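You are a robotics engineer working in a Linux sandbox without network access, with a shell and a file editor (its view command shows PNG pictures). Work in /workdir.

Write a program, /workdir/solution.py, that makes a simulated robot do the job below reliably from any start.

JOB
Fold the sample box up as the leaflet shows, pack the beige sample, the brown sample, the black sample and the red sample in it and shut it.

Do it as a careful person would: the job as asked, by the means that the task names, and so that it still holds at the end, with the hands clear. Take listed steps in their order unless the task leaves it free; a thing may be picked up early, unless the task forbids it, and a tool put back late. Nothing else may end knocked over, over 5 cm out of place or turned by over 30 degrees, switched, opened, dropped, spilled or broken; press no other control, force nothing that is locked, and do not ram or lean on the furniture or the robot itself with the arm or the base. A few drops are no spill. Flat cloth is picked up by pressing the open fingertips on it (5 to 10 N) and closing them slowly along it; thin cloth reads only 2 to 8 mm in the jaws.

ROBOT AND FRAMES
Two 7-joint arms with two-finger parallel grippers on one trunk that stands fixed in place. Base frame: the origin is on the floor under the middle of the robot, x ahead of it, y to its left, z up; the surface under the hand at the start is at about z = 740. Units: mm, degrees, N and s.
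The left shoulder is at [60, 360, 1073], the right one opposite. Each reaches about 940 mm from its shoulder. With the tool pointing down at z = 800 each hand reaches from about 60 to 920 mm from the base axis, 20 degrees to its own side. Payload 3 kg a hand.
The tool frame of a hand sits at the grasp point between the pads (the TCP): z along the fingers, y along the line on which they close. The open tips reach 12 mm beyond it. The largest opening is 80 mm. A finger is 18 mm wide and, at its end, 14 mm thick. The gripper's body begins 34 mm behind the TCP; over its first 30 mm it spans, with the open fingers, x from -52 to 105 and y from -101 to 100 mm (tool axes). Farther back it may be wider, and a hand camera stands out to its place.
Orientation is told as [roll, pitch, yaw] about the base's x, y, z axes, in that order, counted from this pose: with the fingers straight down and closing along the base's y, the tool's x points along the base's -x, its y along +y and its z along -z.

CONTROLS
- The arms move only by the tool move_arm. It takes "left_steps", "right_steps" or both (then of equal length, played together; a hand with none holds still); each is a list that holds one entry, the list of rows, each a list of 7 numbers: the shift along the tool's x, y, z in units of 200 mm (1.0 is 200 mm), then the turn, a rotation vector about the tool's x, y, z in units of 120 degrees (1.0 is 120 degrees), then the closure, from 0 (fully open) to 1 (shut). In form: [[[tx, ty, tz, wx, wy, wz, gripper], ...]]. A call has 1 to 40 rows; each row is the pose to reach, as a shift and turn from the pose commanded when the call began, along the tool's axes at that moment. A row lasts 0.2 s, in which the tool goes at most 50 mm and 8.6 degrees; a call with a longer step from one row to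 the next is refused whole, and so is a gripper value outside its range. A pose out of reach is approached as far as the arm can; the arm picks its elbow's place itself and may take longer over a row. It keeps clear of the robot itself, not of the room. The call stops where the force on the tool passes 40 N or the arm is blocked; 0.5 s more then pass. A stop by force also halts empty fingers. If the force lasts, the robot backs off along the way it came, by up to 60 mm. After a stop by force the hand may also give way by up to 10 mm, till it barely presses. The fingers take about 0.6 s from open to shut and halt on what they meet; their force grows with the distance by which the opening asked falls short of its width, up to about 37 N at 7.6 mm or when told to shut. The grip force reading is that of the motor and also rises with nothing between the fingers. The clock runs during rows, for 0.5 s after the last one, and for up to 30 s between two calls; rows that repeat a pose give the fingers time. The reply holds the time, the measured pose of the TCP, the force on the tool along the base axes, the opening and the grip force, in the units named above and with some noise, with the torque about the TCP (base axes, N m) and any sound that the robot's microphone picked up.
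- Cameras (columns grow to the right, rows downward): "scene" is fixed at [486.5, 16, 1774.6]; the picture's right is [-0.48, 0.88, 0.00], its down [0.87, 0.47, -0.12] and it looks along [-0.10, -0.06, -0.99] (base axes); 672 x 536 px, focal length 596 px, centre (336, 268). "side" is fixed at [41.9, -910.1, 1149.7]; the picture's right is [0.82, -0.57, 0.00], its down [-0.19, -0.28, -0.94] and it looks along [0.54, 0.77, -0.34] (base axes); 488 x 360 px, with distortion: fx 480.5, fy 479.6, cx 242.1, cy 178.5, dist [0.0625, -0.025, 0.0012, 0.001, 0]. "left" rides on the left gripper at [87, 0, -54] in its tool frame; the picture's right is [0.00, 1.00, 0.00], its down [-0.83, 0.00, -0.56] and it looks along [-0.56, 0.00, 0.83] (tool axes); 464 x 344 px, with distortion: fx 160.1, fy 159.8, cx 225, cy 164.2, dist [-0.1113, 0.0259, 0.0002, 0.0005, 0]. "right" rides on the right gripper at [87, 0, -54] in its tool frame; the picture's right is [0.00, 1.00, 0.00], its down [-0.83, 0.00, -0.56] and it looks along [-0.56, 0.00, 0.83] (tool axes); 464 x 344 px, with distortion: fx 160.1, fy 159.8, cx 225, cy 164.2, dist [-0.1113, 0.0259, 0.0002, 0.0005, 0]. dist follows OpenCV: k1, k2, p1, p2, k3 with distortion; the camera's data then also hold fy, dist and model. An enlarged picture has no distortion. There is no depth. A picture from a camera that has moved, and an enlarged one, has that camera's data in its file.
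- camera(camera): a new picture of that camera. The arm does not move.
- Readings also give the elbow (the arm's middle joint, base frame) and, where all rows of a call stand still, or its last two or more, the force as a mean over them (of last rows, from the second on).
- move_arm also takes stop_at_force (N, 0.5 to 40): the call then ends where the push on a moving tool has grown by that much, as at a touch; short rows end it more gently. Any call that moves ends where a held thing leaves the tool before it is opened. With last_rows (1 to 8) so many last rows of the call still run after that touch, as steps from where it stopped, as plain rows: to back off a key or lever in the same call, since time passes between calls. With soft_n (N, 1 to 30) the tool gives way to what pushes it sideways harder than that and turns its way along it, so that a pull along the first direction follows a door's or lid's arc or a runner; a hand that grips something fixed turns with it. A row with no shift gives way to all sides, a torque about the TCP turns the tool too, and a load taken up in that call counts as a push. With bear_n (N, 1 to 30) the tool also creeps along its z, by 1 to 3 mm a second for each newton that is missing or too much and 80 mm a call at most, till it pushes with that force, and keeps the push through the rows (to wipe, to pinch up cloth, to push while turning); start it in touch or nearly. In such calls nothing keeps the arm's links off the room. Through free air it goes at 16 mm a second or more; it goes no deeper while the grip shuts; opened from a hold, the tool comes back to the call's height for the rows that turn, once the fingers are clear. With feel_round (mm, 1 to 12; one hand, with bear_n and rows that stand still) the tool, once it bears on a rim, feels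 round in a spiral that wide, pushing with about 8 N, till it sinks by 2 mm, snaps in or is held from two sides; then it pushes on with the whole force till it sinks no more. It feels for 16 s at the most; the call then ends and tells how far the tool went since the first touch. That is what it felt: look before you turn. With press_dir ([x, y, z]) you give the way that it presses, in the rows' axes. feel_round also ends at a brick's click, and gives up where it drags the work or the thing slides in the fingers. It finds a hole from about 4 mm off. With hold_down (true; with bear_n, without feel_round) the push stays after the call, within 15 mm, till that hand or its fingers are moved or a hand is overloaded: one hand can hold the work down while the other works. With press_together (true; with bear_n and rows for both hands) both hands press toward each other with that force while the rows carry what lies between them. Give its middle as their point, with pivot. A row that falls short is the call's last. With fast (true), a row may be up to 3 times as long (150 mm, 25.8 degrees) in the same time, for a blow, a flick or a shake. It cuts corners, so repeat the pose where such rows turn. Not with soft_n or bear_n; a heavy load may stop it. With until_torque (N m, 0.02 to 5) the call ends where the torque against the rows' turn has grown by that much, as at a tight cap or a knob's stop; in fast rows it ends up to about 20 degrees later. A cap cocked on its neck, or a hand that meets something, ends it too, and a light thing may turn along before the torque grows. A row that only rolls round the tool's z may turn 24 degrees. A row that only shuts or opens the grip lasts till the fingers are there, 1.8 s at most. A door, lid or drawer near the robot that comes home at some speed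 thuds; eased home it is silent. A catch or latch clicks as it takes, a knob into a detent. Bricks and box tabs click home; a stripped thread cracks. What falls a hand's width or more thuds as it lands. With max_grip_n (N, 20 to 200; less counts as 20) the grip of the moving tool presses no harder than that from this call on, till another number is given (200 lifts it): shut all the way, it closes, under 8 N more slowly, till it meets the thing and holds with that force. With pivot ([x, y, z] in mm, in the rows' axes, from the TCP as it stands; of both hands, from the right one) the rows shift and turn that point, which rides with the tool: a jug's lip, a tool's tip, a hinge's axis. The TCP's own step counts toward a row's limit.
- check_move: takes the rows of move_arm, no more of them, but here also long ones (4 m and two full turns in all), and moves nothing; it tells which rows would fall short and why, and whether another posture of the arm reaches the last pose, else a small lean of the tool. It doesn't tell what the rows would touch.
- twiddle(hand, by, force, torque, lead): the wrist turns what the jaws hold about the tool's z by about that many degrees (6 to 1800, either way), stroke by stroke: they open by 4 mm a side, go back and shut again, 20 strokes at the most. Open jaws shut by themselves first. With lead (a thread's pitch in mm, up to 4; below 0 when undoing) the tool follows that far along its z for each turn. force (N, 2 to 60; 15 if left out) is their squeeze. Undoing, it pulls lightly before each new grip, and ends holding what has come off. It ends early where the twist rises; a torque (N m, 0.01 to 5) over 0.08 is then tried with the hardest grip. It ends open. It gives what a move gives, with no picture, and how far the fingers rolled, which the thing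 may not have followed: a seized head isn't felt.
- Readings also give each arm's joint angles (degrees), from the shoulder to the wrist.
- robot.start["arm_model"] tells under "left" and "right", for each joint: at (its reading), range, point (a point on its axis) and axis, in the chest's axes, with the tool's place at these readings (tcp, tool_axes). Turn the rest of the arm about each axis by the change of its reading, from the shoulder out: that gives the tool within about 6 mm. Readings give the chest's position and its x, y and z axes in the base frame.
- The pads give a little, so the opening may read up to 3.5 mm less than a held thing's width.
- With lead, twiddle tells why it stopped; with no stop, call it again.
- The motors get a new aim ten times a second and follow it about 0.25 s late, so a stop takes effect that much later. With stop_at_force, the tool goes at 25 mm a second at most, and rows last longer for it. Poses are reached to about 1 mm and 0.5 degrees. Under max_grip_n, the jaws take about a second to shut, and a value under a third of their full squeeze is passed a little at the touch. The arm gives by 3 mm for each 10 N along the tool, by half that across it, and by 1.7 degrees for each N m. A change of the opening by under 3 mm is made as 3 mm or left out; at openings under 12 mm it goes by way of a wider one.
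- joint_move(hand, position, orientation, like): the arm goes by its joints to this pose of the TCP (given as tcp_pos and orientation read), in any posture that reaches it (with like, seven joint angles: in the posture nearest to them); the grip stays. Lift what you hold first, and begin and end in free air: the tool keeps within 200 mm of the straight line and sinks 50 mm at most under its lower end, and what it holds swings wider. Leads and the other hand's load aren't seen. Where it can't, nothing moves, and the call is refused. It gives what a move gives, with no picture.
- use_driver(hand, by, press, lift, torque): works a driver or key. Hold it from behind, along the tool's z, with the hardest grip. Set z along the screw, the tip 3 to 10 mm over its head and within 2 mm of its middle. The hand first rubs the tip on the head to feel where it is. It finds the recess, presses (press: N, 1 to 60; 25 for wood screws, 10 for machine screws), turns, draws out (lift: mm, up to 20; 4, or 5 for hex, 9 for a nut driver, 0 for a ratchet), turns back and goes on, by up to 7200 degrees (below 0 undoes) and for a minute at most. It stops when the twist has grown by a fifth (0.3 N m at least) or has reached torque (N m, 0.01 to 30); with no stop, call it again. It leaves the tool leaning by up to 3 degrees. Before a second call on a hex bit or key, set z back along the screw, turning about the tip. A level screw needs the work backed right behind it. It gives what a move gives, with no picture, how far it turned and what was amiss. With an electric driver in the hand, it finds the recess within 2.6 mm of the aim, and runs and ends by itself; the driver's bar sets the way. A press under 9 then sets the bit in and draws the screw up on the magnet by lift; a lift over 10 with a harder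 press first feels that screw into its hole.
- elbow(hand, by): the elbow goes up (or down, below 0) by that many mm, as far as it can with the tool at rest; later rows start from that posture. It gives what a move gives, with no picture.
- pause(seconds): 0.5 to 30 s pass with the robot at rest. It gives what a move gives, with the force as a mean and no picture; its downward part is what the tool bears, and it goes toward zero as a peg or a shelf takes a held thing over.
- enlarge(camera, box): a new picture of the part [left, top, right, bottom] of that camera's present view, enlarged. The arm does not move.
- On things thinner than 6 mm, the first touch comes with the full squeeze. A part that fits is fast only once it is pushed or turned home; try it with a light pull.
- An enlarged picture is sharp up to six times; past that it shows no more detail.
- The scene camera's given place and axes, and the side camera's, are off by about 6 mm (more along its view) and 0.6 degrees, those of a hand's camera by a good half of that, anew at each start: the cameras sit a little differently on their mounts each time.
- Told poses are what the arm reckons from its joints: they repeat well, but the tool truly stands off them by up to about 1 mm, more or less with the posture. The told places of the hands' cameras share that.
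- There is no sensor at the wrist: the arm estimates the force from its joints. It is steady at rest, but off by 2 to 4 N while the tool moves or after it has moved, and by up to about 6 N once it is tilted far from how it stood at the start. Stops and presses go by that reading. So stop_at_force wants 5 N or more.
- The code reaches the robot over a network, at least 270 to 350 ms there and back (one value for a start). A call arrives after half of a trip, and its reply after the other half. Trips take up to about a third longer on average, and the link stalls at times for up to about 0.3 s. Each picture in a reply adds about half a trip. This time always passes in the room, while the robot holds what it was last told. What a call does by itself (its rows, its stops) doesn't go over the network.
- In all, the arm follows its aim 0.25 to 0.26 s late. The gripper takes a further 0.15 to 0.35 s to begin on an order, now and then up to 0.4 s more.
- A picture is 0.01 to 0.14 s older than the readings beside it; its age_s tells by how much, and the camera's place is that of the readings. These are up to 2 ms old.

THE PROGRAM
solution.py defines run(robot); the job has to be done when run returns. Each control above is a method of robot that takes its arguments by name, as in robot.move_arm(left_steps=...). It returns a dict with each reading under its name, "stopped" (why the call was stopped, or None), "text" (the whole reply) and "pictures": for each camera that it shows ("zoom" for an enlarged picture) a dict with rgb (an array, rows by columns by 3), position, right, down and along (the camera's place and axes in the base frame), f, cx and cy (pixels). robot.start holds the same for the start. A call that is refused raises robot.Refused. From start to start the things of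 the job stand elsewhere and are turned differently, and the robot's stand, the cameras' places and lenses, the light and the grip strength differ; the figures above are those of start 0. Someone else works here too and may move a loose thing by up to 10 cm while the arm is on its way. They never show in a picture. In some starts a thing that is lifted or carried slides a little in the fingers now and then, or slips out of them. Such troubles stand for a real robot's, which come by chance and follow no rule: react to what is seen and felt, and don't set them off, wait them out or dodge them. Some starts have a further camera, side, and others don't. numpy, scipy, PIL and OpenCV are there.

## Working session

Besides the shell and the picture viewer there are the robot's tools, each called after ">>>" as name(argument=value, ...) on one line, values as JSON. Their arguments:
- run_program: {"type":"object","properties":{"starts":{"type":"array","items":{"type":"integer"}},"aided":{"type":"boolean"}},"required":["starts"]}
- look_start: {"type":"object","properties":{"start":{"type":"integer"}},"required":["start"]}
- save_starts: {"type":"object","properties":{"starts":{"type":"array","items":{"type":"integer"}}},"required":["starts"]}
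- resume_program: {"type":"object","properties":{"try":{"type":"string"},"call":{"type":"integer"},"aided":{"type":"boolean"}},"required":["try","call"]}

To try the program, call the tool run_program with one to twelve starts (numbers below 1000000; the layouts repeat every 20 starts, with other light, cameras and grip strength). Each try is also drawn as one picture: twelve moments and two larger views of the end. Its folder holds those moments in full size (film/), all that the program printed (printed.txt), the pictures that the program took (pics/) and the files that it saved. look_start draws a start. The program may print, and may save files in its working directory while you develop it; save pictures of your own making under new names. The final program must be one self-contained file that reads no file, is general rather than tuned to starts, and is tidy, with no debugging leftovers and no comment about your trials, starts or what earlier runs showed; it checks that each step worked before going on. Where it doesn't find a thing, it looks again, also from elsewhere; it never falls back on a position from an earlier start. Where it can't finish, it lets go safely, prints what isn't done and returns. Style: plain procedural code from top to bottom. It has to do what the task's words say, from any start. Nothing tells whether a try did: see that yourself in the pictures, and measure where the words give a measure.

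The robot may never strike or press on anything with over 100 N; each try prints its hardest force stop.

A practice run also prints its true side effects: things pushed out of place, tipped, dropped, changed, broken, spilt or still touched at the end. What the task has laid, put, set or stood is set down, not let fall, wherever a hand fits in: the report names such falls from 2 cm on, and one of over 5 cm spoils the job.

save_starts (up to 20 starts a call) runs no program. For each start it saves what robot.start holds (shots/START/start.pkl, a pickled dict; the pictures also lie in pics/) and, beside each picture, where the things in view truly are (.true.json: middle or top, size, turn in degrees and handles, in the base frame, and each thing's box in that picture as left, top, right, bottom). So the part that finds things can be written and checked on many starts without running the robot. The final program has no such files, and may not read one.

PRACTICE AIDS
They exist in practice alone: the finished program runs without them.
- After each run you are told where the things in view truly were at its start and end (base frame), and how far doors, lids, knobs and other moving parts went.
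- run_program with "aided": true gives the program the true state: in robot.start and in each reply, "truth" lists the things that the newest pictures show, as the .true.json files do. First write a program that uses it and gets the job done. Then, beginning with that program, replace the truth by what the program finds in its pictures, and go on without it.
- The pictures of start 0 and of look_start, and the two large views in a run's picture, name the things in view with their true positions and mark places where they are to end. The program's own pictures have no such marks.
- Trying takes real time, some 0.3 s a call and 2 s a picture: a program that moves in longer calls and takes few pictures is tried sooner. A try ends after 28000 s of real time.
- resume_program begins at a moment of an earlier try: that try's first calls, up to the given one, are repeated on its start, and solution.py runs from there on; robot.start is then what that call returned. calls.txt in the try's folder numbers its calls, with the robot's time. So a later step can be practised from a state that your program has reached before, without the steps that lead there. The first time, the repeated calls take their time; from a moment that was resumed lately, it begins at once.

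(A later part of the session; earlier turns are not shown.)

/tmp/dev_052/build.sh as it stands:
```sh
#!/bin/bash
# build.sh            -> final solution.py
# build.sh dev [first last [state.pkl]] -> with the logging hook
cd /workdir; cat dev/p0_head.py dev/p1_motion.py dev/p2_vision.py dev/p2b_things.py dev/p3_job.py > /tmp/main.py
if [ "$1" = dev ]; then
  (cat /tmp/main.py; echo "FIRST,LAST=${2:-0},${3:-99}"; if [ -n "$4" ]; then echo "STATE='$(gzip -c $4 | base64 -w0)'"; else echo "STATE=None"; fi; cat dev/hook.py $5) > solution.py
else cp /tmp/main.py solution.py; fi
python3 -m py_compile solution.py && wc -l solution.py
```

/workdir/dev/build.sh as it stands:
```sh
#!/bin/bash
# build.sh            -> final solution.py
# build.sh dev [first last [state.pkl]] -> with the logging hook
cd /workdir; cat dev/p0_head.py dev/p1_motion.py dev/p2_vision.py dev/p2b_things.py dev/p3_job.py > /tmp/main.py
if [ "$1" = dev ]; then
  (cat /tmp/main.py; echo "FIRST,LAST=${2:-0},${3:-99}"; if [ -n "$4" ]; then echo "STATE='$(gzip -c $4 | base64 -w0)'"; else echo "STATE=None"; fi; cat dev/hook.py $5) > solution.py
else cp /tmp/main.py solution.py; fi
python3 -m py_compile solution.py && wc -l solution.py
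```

```bash
cd /workdir && dev/build.sh && ls runs | tail -14 && awk '/==== stage 3/,/==== stage 4/' runs/053_start1/log.txt | head -50 | cut -c1-220
```

```text
1345 solution.py
052_start12
052_start13
052_start19
052_start2
052_start4
052_start5
052_start7
053_start1
053_start13
053_start2
053_start4
053_start5
053_start7
054_start1
==== stage 3 call 178
[179] LOC l [401.8 -22.7 1. ] err [0.6 -0.7 0.3] hits 67 0.86
[180] straighten_sides:1030 374.2 L[-94.5 52.3 32.1] F[0 2 2] w36.4 rF[1 0 28] | 
[181] straighten_sides:1031 376.5 L[-70.3 51.6 32.9] F[-3 2 0] w36.4 rF[1 0 28] | sN=90 
[182] straighten_sides:1032 378.4 L[-84.5 53.2 89.3] F[0 -1 1] w36.4 rF[1 -1 28] | sN=86 
[183] straighten_sides:1030 380.4 L[93.4 51.7 33. ] F[0 1 1] w36.4 rF[1 0 28] | 
[184] straighten_sides:1031 382.7 L[69.4 51.7 33.4] F[2 1 -1] w36.6 rF[1 0 28] | sF=90 
[185] straighten_sides:1032 384.6 L[83.3 51.7 90.7] F[1 1 -1] w36.4 rF[1 0 29] | sF=86 
[186] lock_front_wall:1110 joint 387.5 L[44.4 170.3 130.3] F[2 0 2] w36.4 q[-59 44 84 141 -54 55 66] rF[1 -1 28] | 
[187] lock_front_wall:1110 389.0 L[44.4 170.3 130.5] F[2 0 2] w0.0 rF[1 0 28] | 
OUT inner wall true 0.4
[189] touch_table:953 391.8 L[45.1 205.3 3.9] F[1 2 3] w0.0 rF[1 0 28] | 
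[190] touch_table:955 394.1 L[45.3 205.1 1.2] F[2 1 2] w0.0 rF[1 0 28] | | 7 (left hand): touch
[191] raise_front_wall:1057 398.8 L[45.9 166.3 52.3] F[3 6 2] w0.0 rF[-1 -4 29] | fw=5 top=19 in=43 
[192] raise_front_wall:1060 401.8 L[44.5 153.7 20.4] F[1 1 2] w80.1 rF[-1 -4 29] | fw=0 top=4 in=18 
[193] raise_front_wall:1061 409.6 L[57.4 43.8 86. ] F[1 4 5] w80.1 rF[0 -3 28] | sF=83 efF=87 fw=77 top=13 in=30 box[2.4 -0.9 -1.5] 
[194] raise_front_wall:1063 412.7 L[57.8 119. 144.9] F[-1 -1 0] w80.1 rF[0 -3 28] | efF=84 top=7 in=20 box[2.3 -0.7 -1.5] 
[195] raise_front_wall:1064 414.5 L[44.4 169.9 130.4] F[2 -1 2] w80.1 rF[0 -3 28] | box[2.3 -0.7 -1.5] 
[197] roll_front_wall:1076 417.9 L[58.3 162.1 57.4] F[1 1 1] w69.9 rF[0 -3 28] | fw=54 box[2. -0.7 -1.4] 
[198] roll_front_wall:1077 421.6 L[58.6 79.6 39.2] F[1 5 7] w70.0 rF[0 -3 28] | efF=101 efN=105 fw=92 top=47 in=44 box[2.1 -0.7 -1.5] 
[199] <genexpr>:207 423.3 L[59. 67.8 44.9] F[0 3 5] w44.2 rF[0 -3 28] | efF=92 efN=91 fw=88 top=50 box[2.1 -0.7 -1.5] 
[200] <genexpr>:207 424.7 L[58.6 63.7 37.1] F[2 1 8] w44.2 rF[1 -3 28] | efF=95 efN=95 fw=91 top=52 in=60 box[2.1 -0.7 -1.5] 
[201] <genexpr>:207 426.4 L[59. 62.9 25.9] F[1 1 5] w44.2 rF[1 -3 28] | sF=85 efF=92 efN=92 in=81 box[2.1 -0.7 -1.5] 
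[202] <genexpr>:207 428.4 L[54. 66.5 17.1] F[4 -1 5] w32.6 rF[1 -3 28] | efF=89 efN=89 fw=88 in=97 box[1.5 -0.4 -1.1] 
[203] <genexpr>:207 430.1 L[51.8 67.8 10. ] F[2 -3 3] w29.8 rF[1 -2 28] | in=104 box[1.5 -0.4 -1.1] 
[204] press_tabs_home:1092 433.2 L[52.5 76.6 9. ] F[3 3 0] w8.7 rF[1 -3 29] | sF=88 fw=91 top=58 in=121 box[1.8 -0.7 -1.3] 
[205] press_tabs_home:1094 434.9 L[52.5 76.6 9. ] F[3 3 0] w8.7 rF[1 -3 28] | box[1.8 -0.7 -1.3] 
[206] press_tabs_home:1098 436.3 L[52.5 78.3 8.8] F[5 3 8] w8.8 rF[1 -3 28] | box[1.8 0.9 -1.3] 
[207] press_tabs_home:1099 438.6 L[52.2 78.5 8.6] F[2 0 -1] w9.2 rF[1 -3 28] | 
[208] press_tabs_home:1100 440.7 L[52.8 77.8 7.7] F[-1 7 19] w10.2 rF[1 -3 28] | in=120 
[209] press_tabs_home:1103 442.4 L[51.9 77. 8.9] F[2 0 0] w16.2 rF[1 -3 29] | top=56 in=116 
[210] press_tabs_home:1092 445.3 L[51.9 78.3 9.1] F[0 10 -1] w8.8 rF[1 -3 28] | top=58 in=121 box[1.5 0.9 -1.2] 
[211] press_tabs_home:1094 446.9 L[51.9 78.3 9.1] F[1 10 -1] w8.8 rF[1 -3 28] | box[1.5 0.9 -1.2] 
[212] press_tabs_home:1098 448.4 L[52. 78.3 9.1] F[-1 12 6] w8.8 rF[1 -3 28] | box[1.5 1. -1.2] 
[213] press_tabs_home:1099 451.1 L[51.7 78.6 8.7] F[0 3 -1] w8.7 rF[1 -3 28] | 
[214] press_tabs_home:1100 453.4 L[51.8 78.4 8.6] F[-5 13 20] w8.8 rF[1 -3 28] | 
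[215] press_tabs_home:1103 455.1 L[51.8 75.1 9.1] F[1 4 0] w16.3 rF[1 -3 28] | top=53 in=117 
[216] press_tabs_home:1092 457.9 L[52.4 77.5 10.2] F[1 12 -3] w8.8 rF[1 -5 29] | top=58 in=121 box[1.8 0.8 -1.3] 
[217] press_tabs_home:1094 459.6 L[52.4 77.5 10.2] F[0 12 -3] w8.8 rF[1 -5 29] | box[1.8 0.8 -1.3] 
[218] press_tabs_home:1098 461.1 L[52.4 78.2 9.2] F[-1 17 8] w8.8 rF[1 -5 29] | box[1.7 1.5 -1.3] 
[219] press_tabs_home:1099 463.4 L[52.6 78.4 9.1] F[1 1 1] w9.4 rF[1 -4 29] | box[1.7 1.5 -1.3] 
[220] press_tabs_home:1100 466.5 L[53.2 77.9 7.5] F[-2 22 20] w9.5 rF[1 -5 28] | top=63 in=117 box[1.7 1.1 -1.2] 
[221] press_tabs_home:1103 468.7 L[52.2 75.5 8.4] F[1 6 1] w15.3 rF[1 -5 29] | top=56 box[1.7 1.1 -1.2] 
[222] press_tabs_home:1092 471.6 L[52.3 77.8 9. ] F[1 15 0] w8.8 rF[0 -6 29] | top=59 in=121 box[1.8 0.8 -1.3] 
[223] press_tabs_home:1094 473.2 L[52.3 77.7 9. ] F[1 15 1] w8.8 rF[0 -6 29] | box[1.8 0.8 -1.3] 
[224] press_tabs_home:1098 474.8 L[52.5 78.3 8.4] F[-1 18 8] w8.8 rF[-1 -7 29] | box[1.7 1.4 -1.3] 
[225] press_tabs_home:1099 477.3 L[52.1 77.1 8.4] F[2 16 9] w11.1 rF[-1 -8 29] | top=57 box[2. 1.2 -1.4] 
[226] press_tabs_home:1100 479.5 L[52.2 77. 8.1] F[0 19 20] w11.2 rF[0 -8 29] | box[2. 1.2 -1.4] 
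[227] press_tabs_home:1103 481.2 L[51.4 74.8 9.8] F[2 10 1] w16.0 rF[-1 -8 29] | top=53 in=117 box[2. 1.2 -1.4] 
[228] lock_front_wall:1119 483.3 L[49.9 69.3 15.4] F[0 -3 -1] w40.5 rF[0 -5 29] | fw=87 top=45 in=100 box[1.5 1.7 -1.1] 
```

```bash
cd /workdir && awk '/==== stage 3/,/==== stage 4/' runs/053_start13/log.txt | head -50 | cut -c1-220; awk '/==== stage 1/,/==== stage 3/' runs/053_start1/log.txt | cut -c1-200 | head -80
```

```text
==== stage 3 call 178
[179] LOC l [444.1 -24.2 1.3] err [0.3 0.1 -0. ] hits 75 0.93
[180] straighten_sides:1030 363.0 L[-94.2 51.4 33.3] F[2 0 3] w35.9 rF[-1 -2 29] | 
[181] straighten_sides:1031 365.3 L[-70.3 52.1 32.5] F[1 0 2] w36.3 rF[-1 -2 28] | sN=90 
[182] straighten_sides:1032 367.2 L[-83.6 52.1 89.5] F[1 1 1] w35.9 rF[0 -2 27] | sN=86 
[183] straighten_sides:1030 369.2 L[94.7 52.6 32.7] F[1 1 3] w35.9 rF[-1 -2 29] | 
[184] straighten_sides:1031 371.3 L[70.3 52.9 33.2] F[1 1 0] w35.9 rF[-1 -2 28] | sF=89 
[185] straighten_sides:1032 373.1 L[84.1 53.6 89.7] F[2 1 2] w35.9 rF[-1 -1 28] | sF=86 
[186] lock_front_wall:1110 joint 376.1 L[44.9 170. 130.6] F[2 0 1] w35.9 q[-54 45 79 134 -52 56 63] rF[0 -1 28] | 
[187] lock_front_wall:1110 377.5 L[44.6 169.9 130.7] F[2 1 1] w0.0 rF[-1 -2 28] | 
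OUT inner wall true 0.3
[189] touch_table:953 380.4 L[45.3 205. 3.5] F[2 1 2] w0.0 rF[-1 -1 28] | 
[190] touch_table:955 382.8 L[44.5 205.2 1.2] F[2 2 2] w0.0 rF[-1 -2 28] | | 8 (left hand): touch
[191] raise_front_wall:1057 387.4 L[46.9 167.4 52.5] F[5 6 4] w0.0 rF[-1 -3 29] | fw=4 top=38 in=20 
[192] raise_front_wall:1060 390.3 L[45.1 154.3 20.8] F[1 2 1] w80.0 rF[-1 -3 29] | fw=0 top=15 in=5 
[193] raise_front_wall:1061 398.1 L[59.1 44.7 86.8] F[3 3 4] w80.0 rF[-1 -3 29] | sF=84 sN=84 efF=87 fw=73 top=35 in=14 
[194] raise_front_wall:1063 401.4 L[59. 119.8 145.1] F[2 1 1] w80.0 rF[-1 -3 28] | efF=84 top=18 in=7 
[195] raise_front_wall:1064 403.3 L[45.7 171. 129.7] F[2 1 2] w80.0 rF[-1 -3 29] | 
[197] roll_front_wall:1076 406.7 L[58.2 161.9 57.4] F[2 1 1] w69.8 rF[-1 -1 28] | fw=53 top=22 
[198] roll_front_wall:1077 410.4 L[59.3 80.4 41.2] F[2 6 8] w69.8 rF[-1 -1 28] | efF=100 efN=100 fw=91 top=57 in=28 
[199] <genexpr>:207 412.0 L[58.8 67.6 45. ] F[4 2 4] w44.1 rF[-1 -1 28] | efF=96 efN=96 fw=90 top=67 in=22 
[200] <genexpr>:207 413.4 L[59.2 63.7 37.1] F[3 3 7] w44.1 rF[0 0 28] | sF=87 top=69 in=40 
[201] <genexpr>:207 415.1 L[58.3 63. 26.1] F[1 1 4] w44.1 rF[-1 -1 28] | sF=89 efF=93 efN=93 top=90 in=38 
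[202] <genexpr>:207 417.0 L[53.5 66. 17.5] F[4 0 5] w33.9 rF[-1 -2 28] | efF=90 efN=90 top=97 in=46 
[203] <genexpr>:207 418.7 L[52.7 68.2 11.1] F[1 -1 4] w30.4 rF[-1 -2 29] | in=55 
[204] press_tabs_home:1092 421.7 L[52.5 77.3 12.6] F[0 5 12] w9.0 rF[-1 -2 28] | top=70 in=110 
[205] press_tabs_home:1094 423.4 L[52.5 77.3 12.6] F[0 5 11] w9.0 rF[-1 -2 28] | 
[206] press_tabs_home:1098 424.9 L[52.5 78.2 12.5] F[-1 7 20] w9.0 rF[-1 -2 28] | 
[207] press_tabs_home:1099 427.1 L[53. 78.1 12.6] F[3 -1 0] w10.1 rF[-1 -2 29] | 
[208] press_tabs_home:1100 429.8 L[52.9 77.9 5.7] F[0 7 24] w10.1 rF[-1 -2 28] | top=80 in=99 heard: click, click
[209] lock_front_wall:1119 431.9 L[52.6 77.5 5.8] F[4 3 10] w34.3 rF[-1 -2 28] | 
[210] lock_front_wall:1120 433.1 L[51.7 76.9 71.9] F[2 0 1] w34.3 rF[-1 -3 28] | 
==== stage 4 call 210
==== stage 1 call 97
[98] withdraw:269 181.7 R[64. -397.1 130.3] F[0 0 -1] w0.0 | 
[99] withdraw:269 184.0 L[71.2 288.1 129.7] F[0 -1 3] w0.0 | 
[100] hold_down:927 joint 186.2 L[0.2 94.6 130.2] F[1 3 1] w0.0 q[-47 52 84 138 -55 61 77] | 
[101] hold_down:927 188.1 L[0.2 94.8 130.2] F[1 3 1] w80.1 | 
[102] LOC l [399.7 -22.5 0.7] err [-0.8 -0.6 0.2] hits 198 0.88
[103] hold_down:929 190.7 L[-0.5 95.6 9.3] F[0 0 2] w80.1 | 
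[104] hold_down:931 192.6 L[0.7 94.8 4.1] F[-6 7 29] w80.1 | 
[105] press_down:254 194.2 L[0.7 94.8 4.2] F[-5 6 26] w80.1 | 
[106] press_down:254 195.9 L[0.6 94.8 4.1] F[-2 1 27] w80.1 | 
[107] inspect:943 joint 198.0 R[-0.2 -200.3 150.2] F[1 0 1] w0.0 q[-84 58 98 155 -69 65 -22] lF[1 -2 26] | 
[108] LOC r [399.6 -22.7 0.7] err [-1.5 -0. 0.2] hits 222 1.00
[109] crease:981 joint 201.0 R[154.5 -54.6 99.7] F[-1 0 1] w0.0 q[-40 61 73 119 -69 58 -21] lF[0 0 30] | box[1.6 -0. -0.1] 
[110] touch_table:953 203.1 R[154.5 -55.3 4. ] F[0 0 1] w0.0 lF[0 0 29] | box[1.6 -0. -0.1] 
[111] touch_table:955 206.2 R[154. -55.5 -0.5] F[0 1 0] w0.0 lF[0 0 29] | box[1.6 -0. -0.1] | 10 (right hand): touch
[112] crease:986 210.1 R[130.9 -56.7 30.5] F[10 -2 0] w0.0 lF[-2 2 28] | sF=41 box[-1.9 0.1 -1.2] 
[113] crease:988 212.4 R[151.5 -54.7 1.6] F[0 0 1] w0.0 lF[-2 2 28] | sF=16 box[-1.9 0.1 -1.2] 
[114] crease:991 214.7 R[133.6 -54.3 17.6] F[6 2 -2] w0.0 lF[-2 1 28] | sF=38 box[-1.9 0.1 -1.2] 
[115] crease:993 216.8 R[110.5 -54. 34.2] F[7 2 1] w0.0 lF[-2 1 28] | sF=74 box[-2. -0. -1.3] 
[116] crease:994 219.2 R[70.7 -54.3 21.1] F[6 1 13] w0.0 lF[-2 1 27] | sF=141 efF=-11 ebF=-11 box[-2. -0. -1.3] 
[117] crease:995 pause 228.1 lF[-2 1 27] rF[5 1 10] | sF=144 efF=-23 ebF=-23 box[-2. -0. -1.3] 
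[118] crease:997 231.0 R[122.2 -54.6 99.8] F[1 0 -2] w0.0 lF[-2 1 27] | sF=85 efF=-9 ebF=-9 box[-2. -0. -1.3] 
[119] inspect:943 joint 233.2 R[-0.4 -199.9 149.9] F[0 0 0] w0.0 q[-84 59 97 155 -70 64 -22] lF[-2 2 27] | box[-2. 0. -1.3] 
[120] LOC r [396.5 -22.7 -0.5] err [-1. 0. 0.1] hits 166 0.99
[121] LOC r [396.5 -22.6 -0.4] err [-1. 0.1 0.2] hits 166 0.99
REFUSED joint_move crease it found no way there; nothing moved
[122] crease:981 joint 239.7 R[-155. -54.9 100. ] F[1 0 -2] w0.0 q[53 -7 7 170 14 13 -44] lF[-3 1 28] | 
[123] touch_table:953 241.8 R[-154.3 -54.9 4.1] F[1 -1 0] w0.0 lF[-2 1 27] | 
[124] touch_table:955 244.3 R[-154.9 -54.9 0.8] F[1 0 0] w0.0 lF[-2 1 28] | | 8 (right hand): touch
[125] crease:986 248.2 R[-129.4 -56.5 29.6] F[-8 -3 0] w0.0 lF[0 1 29] | sN=40 box[4.8 -0. 0.9] 
[126] crease:988 250.5 R[-151.4 -55.3 2.5] F[0 0 0] w0.0 lF[0 1 29] | sN=16 box[5. -0. 0.9] 
[127] crease:991 252.7 R[-133.1 -55.3 17.9] F[-4 1 -2] w0.0 lF[0 1 29] | sN=35 box[5. -0. 0.9] 
[128] crease:993 254.8 R[-109.7 -55.1 35.4] F[-7 -2 4] w0.0 lF[0 1 29] | sN=70 box[5.2 -0.2 1.2] 
[129] crease:994 257.3 R[-67.4 -54.2 21.7] F[-5 -1 15] w0.0 lF[1 1 28] | sN=142 efN=-15 ebN=-15 box[5.2 -0.2 1.2] 
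[130] crease:995 pause 266.1 lF[1 1 29] rF[-3 0 12] | sN=145 efN=-26 ebN=-26 box[5.2 -0.2 1.2] 
[131] crease:997 269.0 R[-121.9 -54.8 99.6] F[0 0 -1] w0.0 lF[0 1 29] | sN=86 efN=-11 ebN=-11 box[5.2 -0.2 1.2] 
[132] inspect:943 joint 274.1 R[0.1 -200. 150.1] F[0 0 0] w0.0 q[-86 54 99 157 -67 61 -22] lF[2 3 29] | box[5.2 -0.1 1.1] 
[133] LOC r [399.6 -22.5 0.9] err [-2.1 0.2 0.3] hits 119 1.00
==== stage 2 call 133
[134] LOC r [399.7 -22.6 0.9] err [-2. 0.1 0.3] hits 119 1.00
REFUSED joint_move fold_ear it found no way there; nothing moved
REFUSED joint_move fold_ear it found no way there; nothing moved
[135] fold_ear:1015 joint 279.8 R[-91.7 -122.2 100.3] F[0 0 0] w0.0 q[-2 -11 56 171 44 10 -80] lF[2 3 29] | box[2.1 -0.2 -0.2] 
[136] fold_ear:1015 281.7 R[-91.6 -122.7 100.5] F[0 0 0] w45.6 lF[2 3 29] | box[2.1 -0.2 -0.2] 
[137] fold_ear:1016 284.5 R[-91.7 -122.1 12.9] F[-1 -1 1] w45.6 lF[2 2 29] | box[2.1 -0.1 -0.2] 
[138] fold_ear:1018 288.6 R[-21.1 -89.2 21.7] F[0 -1 1] w45.6 lF[2 2 29] | sN=82 ebN=88 box[2.1 -0.1 -0.2] 
[139] fold_ear:1020 292.0 R[-38.1 -56. 21.9] F[1 -1 1] w45.6 lF[3 2 29] | sN=75 ebN=158 box[2.1 -0.2 -0.2] 
[140] fold_ear:1021 294.5 R[-19.5 -86.7 99.8] F[0 1 -1] w45.6 lF[2 3 29] | ebN=86 box[2.1 -0.2 -0.2] 
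[141] inspect:943 joint 298.8 R[-0.2 -199.9 150.4] F[1 0 1] w45.6 q[-83 59 97 155 -69 65 -22] lF[3 3 29] | box[2. -0.1 -0.3] 
[142] LOC r [400.2 -22.5 0.8] err [-1.5 0.2 0.1] hits 130 1.00
[143] LOC r [399.9 -22.5 0.9] err [-1.8 0.2 0.2] hits 130 1.00
[144] fold_ear:1015 joint 301.9 R[91.5 -121.7 99.7] F[-1 -1 1] w45.6 q[-54 57 76 133 -63 57 -26] lF[3 1 29] | box[1.9 -0.3 -0.2] 
[145] fold_ear:1016 303.6 R[91.2 -122.9 13.7] F[0 -2 2] w45.6 lF[2 1 28] | box[1.8 -0.2 -0.2] 
[146] fold_ear:1018 307.7 R[21. -87.6 22. ] F[2 -1 -1] w45.6 lF[2 0 28] | sF=82 ebF=91 box[1.8 -0.2 -0.2] 
[147] fold_ear:1020 311.2 R[39.2 -55.2 22.4] F[-1 -1 0] w45.6 lF[2 0 28] | sF=74 ebF=154 box[1.9 -0.3 -0.2] 
[148] fold_ear:1021 313.6 R[19.7 -86.5 100.1] F[1 -1 0] w45.6 lF[2 0 27] | ebF=83 box[1.9 -0.3 -0.2] 
[149] inspect:943 joint 316.3 R[0.1 -199.4 150.3] F[-1 1 0] w45.6 q[-83 59 97 155 -70 65 -22] lF[2 0 29] | box[1.8 -0.2 -0.2] 
[150] LOC r [399.8 -22.6 0.9] err [-1.9 0.1 0.2] hits 140 0.99
[151] withdraw:269 318.9 R[62.8 -399.6 150.2] F[0 1 -1] w45.6 lF[2 2 29] | box[1.9 -0.1 -0.2] 
[152] withdraw:264 320.2 L[6.1 96.8 34.1] F[1 -1 -1] w80.1 | box[1.9 0.4 -0.2] 
[153] withdraw:269 322.6 L[73.3 291.6 130.1] F[2 -2 1] w80.1 | box[1.9 0.3 -0.2] 
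[154] hold_down:927 joint 325.6 R[0.2 -100.5 129.9] F[0 -1 0] w45.6 q[-62 59 91 151 -85 63 -90] | box[1.8 0.4 -0.3] 
[155] hold_down:927 327.1 R[0.1 -100.5 129.9] F[0 -1 0] w79.6 | box[1.8 0.4 -0.3] 
[156] LOC r [400.7 -22.8 0.8] err [-0.8 -0.7 0.3] hits 159 0.94
[157] hold_down:929 329.7 R[-0.5 -100.9 9.4] F[0 0 0] w79.6 | 
[158] hold_down:931 331.6 R[0.2 -99.7 3.3] F[-1 -5 20] w79.2 | 
[159] press_down:254 333.3 R[0.2 -99.7 3.2] F[-1 -7 27] w79.2 | 
[160] press_down:254 335.0 R[0.2 -99.7 3.2] F[1 0 28] w79.2 | 
[161] inspect:943 joint 337.5 L[-0.6 115. 130.2] F[0 3 0] w80.1 q[-53 43 86 145 -61 51 -9] rF[1 0 28] | 
[162] inspect:943 339.2 L[-0.9 115.3 130.3] F[0 3 0] w46.1 rF[1 0 28] | 
[163] LOC l [401.6 -22.7 0.8] err [0.2 -0.7 0.2] hits 55 1.00
[164] fold_ear:1015 joint 341.3 L[91.6 121.6 100.2] F[1 2 2] w46.1 q[-44 50 72 130 -56 51 -24] rF[0 -1 28] | 
[165] fold_ear:1016 343.0 L[90.9 123.1 12.4] F[0 1 0] w46.1 rF[1 0 28] | 
[166] fold_ear:1018 347.1 L[21.1 88.2 23. ] F[3 2 0] w46.1 rF[1 0 28] | sF=81 efF=91 
[167] fold_ear:1020 350.6 L[38.6 55.2 22.5] F[0 2 1] w45.9 rF[1 0 28] | sF=74 efF=156 
[168] fold_ear:1021 353.1 L[20. 85.9 100.8] F[0 1 1] w46.1 rF[1 -1 28] | efF=84 
[169] inspect:943 joint 354.5 L[-0.9 114.8 130.4] F[2 0 -2] w46.1 q[-53 43 86 145 -61 51 -9] rF[1 -2 28] | 
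[170] LOC l [400.6 -22.9 0.8] err [-0.7 -0.9 0.1] hits 64 0.96
[171] LOC l [400.4 -22.9 0.7] err [-0.9 -0.9 0. ] hits 61 0.91
[172] fold_ear:1015 joint 357.4 L[-92.4 122.3 100.3] F[3 2 0] w46.1 q[-59 67 87 160 -93 64 14] rF[1 -2 29] | 
```

```bash
cd /workdir && for d in runs/05[0-3]_*; do echo "== $d"; grep -E "raise_front_wall" $d/log.txt | head -1 | sed -E 's/.*\| //' ; awk '/==== stage 3/,/==== stage 4/' $d/log.txt | grep -E "press_tabs|lock_front|click" | tail -n +3 | head -12 | sed -E 's/rF\[[^]]*\]//; s/box\[[^]]*\]//; s/press_tabs_home/pth/' | cut -c1-130; done
```

```text
== runs/050_start0
fw=5 top=37 in=21 box[2. -1.8 -0.6] 
[177] lock_front_wall:1018 358.4 L[57.7 163.3 57.1] F[0 1 0] w70.0  | fw=52  
[178] lock_front_wall:1019 362.0 L[58.8 80.3 39.7] F[0 5 7] w70.0  | efF=98 efN=100 fw=91 top=52 in=36  
[179] lock_front_wall:1021 364.4 L[58.2 67.3 44.3] F[0 -1 5] w44.6  | sF=84 efN=97 top=60 in=29  
[180] lock_front_wall:1022 366.4 L[57.6 63.8 25.2] F[0 0 6] w44.6  | sF=88 efF=93 efN=93 top=80 in=52  
[181] lock_front_wall:1023 369.0 L[51.8 68.9 10.9] F[1 -2 4] w31.4  | sF=90 efF=90 efN=90 fw=89 top=96 in=58  
[182] lock_front_wall:1024 370.2 L[51.5 69. 12.3] F[-1 -1 9] w8.9  | top=72 in=108  | 2 (right hand): passed its limit at 40 N 
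[197] lock_front_wall:1013 joint 396.7 L[44.6 169.4 130.2] F[0 1 1] w34.0 q[-55 45 81 138 -54 56 67]  | 
[198] lock_front_wall:1013 398.0 L[44.3 169.7 130.4] F[0 1 0] w0.0  | 
[200] lock_front_wall:1018 401.3 L[57.6 162.6 57. ] F[0 -1 1] w69.6  | 
[201] lock_front_wall:1019 404.9 L[57.5 80. 38.6] F[0 1 0] w69.6  | 
[202] lock_front_wall:1021 407.3 L[58.9 72.9 42.2] F[0 10 -2] w47.9  | efF=86 efN=86 fw=69 top=15 in=96 
[203] lock_front_wall:1022 409.6 L[58.1 64.3 25.2] F[1 3 0] w44.2  | efF=89 efN=89 fw=87 top=52 in=79 | 6 (left hand): the held th
== runs/050_start3
fw=4 top=38 in=23 
[181] lock_front_wall:1018 365.9 L[58.1 162.3 56.5] F[2 0 0] w69.6  | fw=53 top=20 
[182] lock_front_wall:1019 369.5 L[58.6 80. 39.7] F[1 3 7] w69.8  | efF=98 efN=100 fw=91 top=51 in=38 
[183] lock_front_wall:1021 372.0 L[58.4 68.1 44.1] F[1 0 4] w44.3  | sF=84 efN=97 top=58 in=33 
[184] lock_front_wall:1022 374.0 L[57.7 63.4 25.3] F[1 -1 4] w44.3  | sF=87 efF=92 efN=92 fw=89 top=67 in=64 
[185] lock_front_wall:1023 376.7 L[51.9 68.8 10.2] F[1 -1 3] w29.4  | efF=90 efN=90 top=75 in=80 
[186] lock_front_wall:1024 379.5 L[51.9 78.2 8.8] F[0 6 1] w9.1  | sF=88 top=72 in=108 
[187] lock_front_wall:1025 381.2 L[51.9 78.3 8.8] F[0 2 0] w9.1  | 
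[188] lock_front_wall:1028 383.6 L[52.1 78.1 8.7] F[-6 8 22] w9.1  | 
[189] lock_front_wall:1029 385.4 L[52.3 77.3 6.1] F[-1 1 3] w34.2  | top=80 in=99 heard: click, click
[190] lock_front_wall:1030 386.7 L[51.8 77.4 74.3] F[1 -1 1] w34.2  | 
== runs/051_start1
== runs/051_start4
fw=5 top=39 in=17 
[182] lock_front_wall:1047 386.4 L[58.2 162.6 58.1] F[1 3 1] w69.4  | fw=54 
[183] lock_front_wall:1048 390.1 L[59.7 82. 42.1] F[2 5 9] w69.4  | efF=98 efN=101 fw=92 top=49 in=37 
[189] lock_front_wall:1053 401.8 L[52. 77. 11.5] F[-1 1 7] w8.8  | fw=90 top=73 in=108 
[190] lock_front_wall:1055 403.4 L[52. 77. 11.5] F[-1 1 4] w8.8  | 
[191] lock_front_wall:1059 406.3 L[52.1 78. 11.4] F[-7 8 31] w9.2  | 
[192] <genexpr>:208 408.2 L[52.6 76.7 6.3] F[0 2 7] w34.0  | top=82 in=97 heard: click, click
[193] lock_front_wall:1061 409.6 L[51.7 76.8 73.7] F[0 1 0] w34.0  | 
== runs/051_start6
fw=5 top=40 in=20 
[188] lock_front_wall:1047 389.1 L[58.2 162.3 57.2] F[0 3 -2] w69.7  | fw=53 top=20 
[189] lock_front_wall:1048 392.8 L[59.5 80.5 41. ] F[1 6 5] w69.7  | sF=83 efF=98 efN=101 fw=91 top=52 in=35 
[195] lock_front_wall:1053 404.1 L[52.7 76.9 11.8] F[-1 1 5] w9.0  | fw=90 top=70 in=110 
[196] lock_front_wall:1055 405.8 L[52.7 76.9 11.8] F[-1 1 4] w9.0  | 
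[197] lock_front_wall:1059 408.6 L[52.8 78. 11.3] F[-6 8 29] w9.2  | top=72 in=108 
[198] <genexpr>:208 410.2 L[51.9 76.8 5.8] F[-2 1 7] w34.0  | top=84 in=96  heard: click, click
[199] lock_front_wall:1061 411.6 L[51.1 77.1 72.7] F[1 -1 0] w34.0  |  
== runs/051_start7
fw=4 top=42 in=17 
[180] lock_front_wall:1047 369.1 L[57.6 163.1 56.9] F[-2 -1 -2] w69.0  | fw=52 top=22 
[181] lock_front_wall:1048 372.8 L[59.4 81.6 40.1] F[-2 3 6] w69.0  | efF=98 efN=98 fw=91 top=56 in=34 
[187] lock_front_wall:1053 384.5 L[51.5 78.2 11.2] F[-5 3 9] w9.0  | fw=90 top=73 in=107 
[188] lock_front_wall:1055 386.2 L[51.6 78.1 11.2] F[-5 3 8] w9.0  | 
[189] lock_front_wall:1059 388.8 L[52.2 78. 8.9] F[-10 9 29] w9.4  | top=80 in=101 heard: click, click
[191] lock_front_wall:1061 391.6 L[52.4 76.4 71.9] F[-2 -1 0] w34.3  | 
== runs/052_start1
fw=5 top=26 in=35 
[183] lock_front_wall:1056 397.3 L[58.2 162.8 57. ] F[-1 3 0] w70.4  | fw=52  
[184] lock_front_wall:1057 400.9 L[59.7 81.7 40.8] F[0 8 11] w70.2  | efF=102 efN=108 fw=92 top=43 in=44  
[190] lock_front_wall:1062 412.3 L[52.5 76.2 8.7] F[1 0 2] w8.8  | sF=88 fw=91 top=58 in=121  
[191] lock_front_wall:1064 414.0 L[52.5 76.2 8.7] F[1 1 2] w8.8  |  
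[192] lock_front_wall:1068 416.4 L[52.4 78.2 8.6] F[-2 9 22] w8.8  |  
[194] lock_front_wall:1070 419.1 L[52. 78.2 74.8] F[1 1 0] w33.8  | sF=84 efF=84 efN=85 fw=52 top=33 in=70  
[195] lock_front_wall:1073 420.8 L[40.3 77.8 58.8] F[3 0 5] w0.0  | fw=47 top=36 in=81  
[196] lock_front_wall:1074 423.7 L[40. 76.2 51.5] F[0 2 24] w0.0  | sF=90 efF=90 efN=90 in=88  
[197] lock_front_wall:1075 425.6 L[40.5 77.9 74.5] F[1 1 2] w0.0  | sF=84 efF=84 efN=85 top=33 in=70  
[198] lock_front_wall:1073 428.0 L[40.5 77.8 57.7] F[2 0 5] w0.0  | fw=40 top=36 in=84  
[199] lock_front_wall:1074 430.7 L[40.4 77.3 51.6] F[0 2 26] w0.0  | sF=90 efF=91 efN=91 fw=38 in=90  
[200] lock_front_wall:1075 431.9 L[39.6 78.3 73.8] F[2 2 0] w0.0  | sF=84 efF=84 efN=85 fw=40 top=33 in=70  
== runs/052_start12
fw=5 top=34 in=24 box[2.3 -0.6 0.2] 
[187] lock_front_wall:1056 398.2 L[57.8 162.1 57.2] F[0 1 0] w69.8  | fw=53  
[188] lock_front_wall:1057 401.9 L[59.3 80.8 40.6] F[1 6 7] w69.8  | efF=98 efN=101 fw=91 top=49 in=38  
[194] lock_front_wall:1062 413.9 L[52. 76.1 10.1] F[1 0 3] w8.8  | fw=90 top=69 in=111  
[195] lock_front_wall:1064 415.6 L[52. 76.2 10.1] F[1 1 4] w8.8  |  
[196] lock_front_wall:1068 418.3 L[52. 78.1 10.1] F[-7 10 27] w8.8  |  
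[198] lock_front_wall:1070 421.1 L[52.7 77.8 74.3] F[-1 0 0] w34.0  | efF=84 efN=85 fw=52 top=39 in=65  
[199] lock_front_wall:1073 422.8 L[40.1 77.3 58.2] F[-1 0 3] w0.0  | fw=47 top=43 in=75  
[200] lock_front_wall:1074 425.6 L[40.3 75.9 51.7] F[-7 2 20] w0.0  | sF=90 efF=88 efN=89 in=80  
[201] lock_front_wall:1075 426.7 L[40. 79.2 74.4] F[-1 2 0] w0.0  | sF=86 efF=83 efN=85 fw=45 top=39 in=65  
[202] lock_front_wall:1073 428.4 L[40. 78.7 57.7] F[0 0 3] w0.0  | fw=39 top=43 in=77  
[203] lock_front_wall:1074 431.1 L[40.3 75.9 52.4] F[-4 3 23] w0.0  | sF=91 efF=90 efN=92 in=82  
[204] lock_front_wall:1075 432.2 L[39.9 78.4 74.1] F[0 2 0] w0.0  | sF=86 efF=83 efN=85 fw=40 top=39 in=65  
== runs/052_start13
fw=5 top=24 in=36 
[188] lock_front_wall:1056 393.7 L[57.2 163. 57.4] F[1 1 1] w69.0  | fw=54 
[189] lock_front_wall:1057 397.4 L[58.8 80.6 41. ] F[2 5 9] w68.6  | efF=108 efN=114 fw=93 top=50 in=35 
[195] lock_front_wall:1062 408.8 L[51.6 77.8 9.8] F[1 5 2] w9.0  | sF=88 fw=90 top=69 in=111 
[196] lock_front_wall:1064 410.4 L[51.6 77.8 9.8] F[1 5 2] w9.0  | 
[197] lock_front_wall:1068 412.9 L[51.8 78.1 9.8] F[-5 15 27] w9.0  | 
[199] lock_front_wall:1070 415.6 L[51.6 75.9 74. ] F[0 2 0] w33.9  | sF=86 efF=84 efN=84 fw=51 top=39 in=65 
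[200] lock_front_wall:1073 417.3 L[39.8 75.9 58.1] F[3 0 3] w0.0  | fw=40 top=44 in=76 
[201] lock_front_wall:1074 420.2 L[39.9 75.4 52.3] F[-3 1 21] w0.0  | sF=91 efF=87 efN=87 in=82 
[202] lock_front_wall:1075 421.3 L[39.9 78.2 74.7] F[0 1 2] w0.0  | sF=86 efF=83 efN=84 top=39 in=65 
[203] lock_front_wall:1073 423.7 L[39.6 78.6 57.3] F[1 -1 3] w0.0  | fw=32 top=44 in=78 
[204] lock_front_wall:1074 426.4 L[39.7 76.4 50.6] F[-1 1 18] w0.0  | sF=91 efF=90 efN=91 top=46 in=84 
[205] lock_front_wall:1075 428.2 L[40.6 78.1 76.3] F[1 0 2] w0.0  | sF=86 efF=83 efN=84 fw=40 top=39 in=65 
== runs/052_start19
fw=4 top=40 in=18 box[1.7 -0.1 -0.7] 
[241] lock_front_wall:1056 485.6 L[57.7 162. 57.2] F[0 0 0] w69.8  | fw=50 top=27  
[242] lock_front_wall:1057 489.2 L[59.5 82.6 41.7] F[0 6 8] w69.4  | sF=84 efF=103 efN=105 fw=92 top=62 in=20  
[248] lock_front_wall:1062 501.4 L[51.6 77.4 12.9] F[-2 2 6] w9.1  | sF=88 top=72 in=109 
[249] lock_front_wall:1064 503.1 L[51.6 77.5 12.9] F[-2 2 6] w9.1  | 
[250] lock_front_wall:1068 506.0 L[52.1 77.8 12.7] F[-12 9 29] w9.1  |  
[251] <genexpr>:207 507.5 L[52.4 74.9 5.1] F[0 0 5] w34.2  | top=88 in=92  heard: click, click
[252] lock_front_wall:1070 508.8 L[51.4 76.1 71.7] F[2 -1 -1] w34.2  | fw=89  
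== runs/052_start2
fw=4 top=41 in=17 box[1.2 -1.5 -0.7] 
[202] lock_front_wall:1056 413.9 L[57.5 162.6 57.6] F[-2 2 1] w69.7  | fw=53 top=22  
[203] lock_front_wall:1057 417.5 L[60. 82.2 42.3] F[-1 9 10] w69.4  | sF=83 efF=102 efN=106 fw=92 top=57 in=23  
[209] lock_front_wall:1062 429.1 L[51.9 76.8 12.8] F[-3 3 8] w8.8  | sF=88 top=72 in=108 
[210] lock_front_wall:1064 430.7 L[51.9 76.8 12.8] F[-3 3 8] w8.8  | 
[211] lock_front_wall:1068 433.6 L[52.1 78. 12.7] F[-14 11 36] w8.8  | 
[215] lock_front_wall:1070 439.8 L[52.2 77.7 74.4] F[-1 1 0] w34.1  | sF=86 efF=84 efN=85 fw=52 top=54 in=61  
[216] lock_front_wall:1073 441.5 L[40.1 78. 58.2] F[-3 0 5] w0.0  |  
[217] lock_front_wall:1074 444.4 L[40.7 75.8 51.2] F[-8 1 23] w0.0  | sF=90 efF=89 efN=89 fw=55 top=49 in=73  
[218] lock_front_wall:1075 445.5 L[40.7 78.9 73.7] F[-1 1 0] w0.0  | sF=84 efF=83 efN=84 fw=52 in=62  
[219] lock_front_wall:1073 447.1 L[39.8 77.4 57.9] F[-3 0 7] w0.0  | sF=86 efF=84 top=52 in=64  
[220] lock_front_wall:1074 449.8 L[40.2 75.6 51.6] F[-8 0 23] w0.0  | sF=90 efF=88 efN=88 top=49 in=73  
[221] lock_front_wall:1075 450.9 L[40.6 78.7 74. ] F[0 1 0] w0.0  | sF=84 efF=83 efN=84 in=62  
== runs/052_start4
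fw=5 top=41 in=17 
[210] lock_front_wall:1056 460.6 L[58.3 162.3 58. ] F[2 2 2] w69.4  | fw=54 top=21 
[211] lock_front_wall:1057 464.3 L[59.9 80.6 41.5] F[3 5 8] w69.4  | sF=83 efF=98 efN=101 fw=91 top=53 in=33 
[217] lock_front_wall:1062 475.8 L[52.9 77.2 12.8] F[-1 4 9] w8.8  | fw=90 top=72 in=108 
[218] lock_front_wall:1064 477.5 L[52.9 77.2 12.8] F[-1 4 8] w8.8  | 
[219] lock_front_wall:1068 480.4 L[53. 78.2 12. ] F[-6 11 35] w9.2  | top=78 in=103 
[220] <genexpr>:207 481.9 L[52.3 75.9 5.9] F[2 1 7] w34.3  | top=89 in=90 heard: click, click
[221] lock_front_wall:1070 483.1 L[51.6 76.5 72.3] F[2 1 0] w34.3  | 
== runs/052_start5
== runs/052_start7
== runs/053_start1
fw=5 top=19 in=43 
[204] pth:1092 433.2 L[52.5 76.6 9. ] F[3 3 0] w8.7  | sF=88 fw=91 top=58 in=121  
[205] pth:1094 434.9 L[52.5 76.6 9. ] F[3 3 0] w8.7  |  
[206] pth:1098 436.3 L[52.5 78.3 8.8] F[5 3 8] w8.8  |  
[207] pth:1099 438.6 L[52.2 78.5 8.6] F[2 0 -1] w9.2  | 
[208] pth:1100 440.7 L[52.8 77.8 7.7] F[-1 7 19] w10.2  | in=120 
[209] pth:1103 442.4 L[51.9 77. 8.9] F[2 0 0] w16.2  | top=56 in=116 
[210] pth:1092 445.3 L[51.9 78.3 9.1] F[0 10 -1] w8.8  | top=58 in=121  
[211] pth:1094 446.9 L[51.9 78.3 9.1] F[1 10 -1] w8.8  |  
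[212] pth:1098 448.4 L[52. 78.3 9.1] F[-1 12 6] w8.8  |  
[213] pth:1099 451.1 L[51.7 78.6 8.7] F[0 3 -1] w8.7  | 
[214] pth:1100 453.4 L[51.8 78.4 8.6] F[-5 13 20] w8.8  | 
[215] pth:1103 455.1 L[51.8 75.1 9.1] F[1 4 0] w16.3  | top=53 in=117 
== runs/053_start13
fw=4 top=38 in=20 
[204] pth:1092 421.7 L[52.5 77.3 12.6] F[0 5 12] w9.0  | top=70 in=110 
[205] pth:1094 423.4 L[52.5 77.3 12.6] F[0 5 11] w9.0  | 
[206] pth:1098 424.9 L[52.5 78.2 12.5] F[-1 7 20] w9.0  | 
[207] pth:1099 427.1 L[53. 78.1 12.6] F[3 -1 0] w10.1  | 
[208] pth:1100 429.8 L[52.9 77.9 5.7] F[0 7 24] w10.1  | top=80 in=99 heard: click, click
[209] lock_front_wall:1119 431.9 L[52.6 77.5 5.8] F[4 3 10] w34.3  | 
[210] lock_front_wall:1120 433.1 L[51.7 76.9 71.9] F[2 0 1] w34.3  | 
== runs/053_start2
fw=5 top=41 in=15 box[1.6 -1.1 -0.8] 
[199] pth:1092 413.7 L[51.1 75.6 9.1] F[-3 -2 1] w8.8  | sF=88 top=66 in=114  
[200] pth:1094 415.4 L[51.1 75.6 9.1] F[-3 -2 1] w8.8  |  
[201] pth:1098 416.8 L[51.1 78.3 9.1] F[-9 2 8] w9.1  |  
[202] pth:1099 420.0 L[50.8 78.2 9.4] F[-2 -2 2] w10.4  | top=62 in=116  
[203] pth:1100 422.3 L[52.7 78.2 7.8] F[-5 0 13] w9.9  | top=65  
[204] pth:1103 424.0 L[52.5 78. 8.8] F[-1 -2 0] w16.1  | top=62 in=112  
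[205] pth:1092 426.9 L[52.4 78.4 9.4] F[-3 5 1] w9.1  | in=118  
[206] pth:1094 428.5 L[52.4 78.4 9.4] F[-3 5 1] w9.1  |  
[207] pth:1098 430.0 L[52.4 78.3 9.2] F[-4 6 6] w9.1  |  
[208] pth:1099 432.4 L[52.6 78.4 9.4] F[-2 -1 3] w9.6  | top=60  
[209] pth:1100 434.6 L[53.4 78.4 7.9] F[-4 4 15] w9.9  |  
[210] pth:1103 436.3 L[52.2 75.6 8.8] F[-1 -1 0] w16.1  | in=112  
== runs/053_start4
fw=5 top=40 in=16 
[222] pth:1092 479.4 L[52.2 76.6 12.3] F[-1 2 9] w9.2  | sF=88 top=74 in=107 
[223] pth:1094 481.2 L[52.2 76.6 12.3] F[-1 2 9] w8.8  | 
[224] pth:1098 482.7 L[52.3 78.3 12.3] F[-1 2 18] w9.2  | 
[225] pth:1099 485.5 L[52.1 78.5 12. ] F[2 -1 1] w9.5  | top=76 in=104 
[226] pth:1100 488.2 L[53.3 78.1 6.3] F[-3 7 22] w9.9  | fw=90 top=82 in=98 heard: click, click
[227] lock_front_wall:1119 490.3 L[52.9 77.3 6.4] F[3 2 9] w33.7  | in=96 
[228] lock_front_wall:1120 492.4 L[51.9 77.4 72.9] F[1 0 0] w33.7  | 
== runs/053_start5
fw=4 top=40 in=20 
[202] pth:1092 428.8 L[51.4 76.7 11.1] F[-3 4 7] w8.9  | fw=90 top=71 in=109  
[203] pth:1094 430.4 L[51.4 76.7 11.1] F[-3 4 7] w8.9  |  
[204] pth:1098 431.9 L[51.4 78.2 11.1] F[-7 8 16] w8.9  |  
[205] pth:1099 434.6 L[51.6 78.3 11.3] F[1 -1 -2] w8.9  | top=75 in=106  
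[206] pth:1100 437.0 L[51.7 78. 10.8] F[-6 11 31] w9.1  | top=77 in=104  
[207] pth:1103 438.6 L[52.6 76.8 6.2] F[0 0 -1] w16.1  | top=84 in=95  heard: click, click
[208] pth:1092 441.4 L[52.5 77.8 7.3] F[-2 8 0] w9.1  |  
[209] pth:1094 443.1 L[52.5 77.8 7.3] F[-2 8 0] w9.1  |  
[210] pth:1098 444.5 L[52.5 78.3 7.3] F[-1 10 9] w9.1  |  
[211] pth:1099 446.8 L[52. 78.5 7.3] F[-3 2 0] w9.7  |  
[212] pth:1100 448.8 L[52.3 78.1 5.8] F[-2 10 11] w10.3  |  
[213] lock_front_wall:1119 450.8 L[52. 76.5 7.3] F[0 1 -2] w34.4  |  
== runs/053_start7
fw=4 top=36 in=22 box[1.9 -0.9 0. ] 
[206] pth:1092 422.2 L[52.4 76.2 10. ] F[-3 0 1] w9.0  | in=109  
[207] pth:1094 423.9 L[52.4 76.2 10. ] F[-3 0 1] w9.0  |  
[208] pth:1098 425.3 L[52.4 78.4 10. ] F[-4 0 10] w9.0  |  
[209] pth:1099 427.6 L[52.4 78.3 9.7] F[-4 -3 2] w9.8  | top=67 in=112  
[210] pth:1100 429.8 L[53.1 77.7 6.4] F[-6 2 18] w10.5  | top=80 in=99  
[211] pth:1103 431.5 L[51.8 77.5 8.3] F[-3 -1 1] w15.6  | sF=89  heard: click, click
[212] pth:1092 434.3 L[51.9 78.1 9. ] F[-1 4 1] w9.4  |  
[213] pth:1094 435.9 L[51.9 78.1 9. ] F[-1 4 1] w9.4  |  
[214] pth:1098 437.4 L[52. 78.3 8.9] F[-3 8 11] w9.4  | fw=90  
[215] pth:1099 439.6 L[52.1 78.2 9.1] F[-1 2 2] w9.8  | in=101  
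[216] pth:1100 441.9 L[52.9 77.9 6.7] F[-4 6 15] w10.1  | top=78  
[217] lock_front_wall:1119 443.9 L[52.2 76.8 6.9] F[-2 -2 1] w33.9  |  
```

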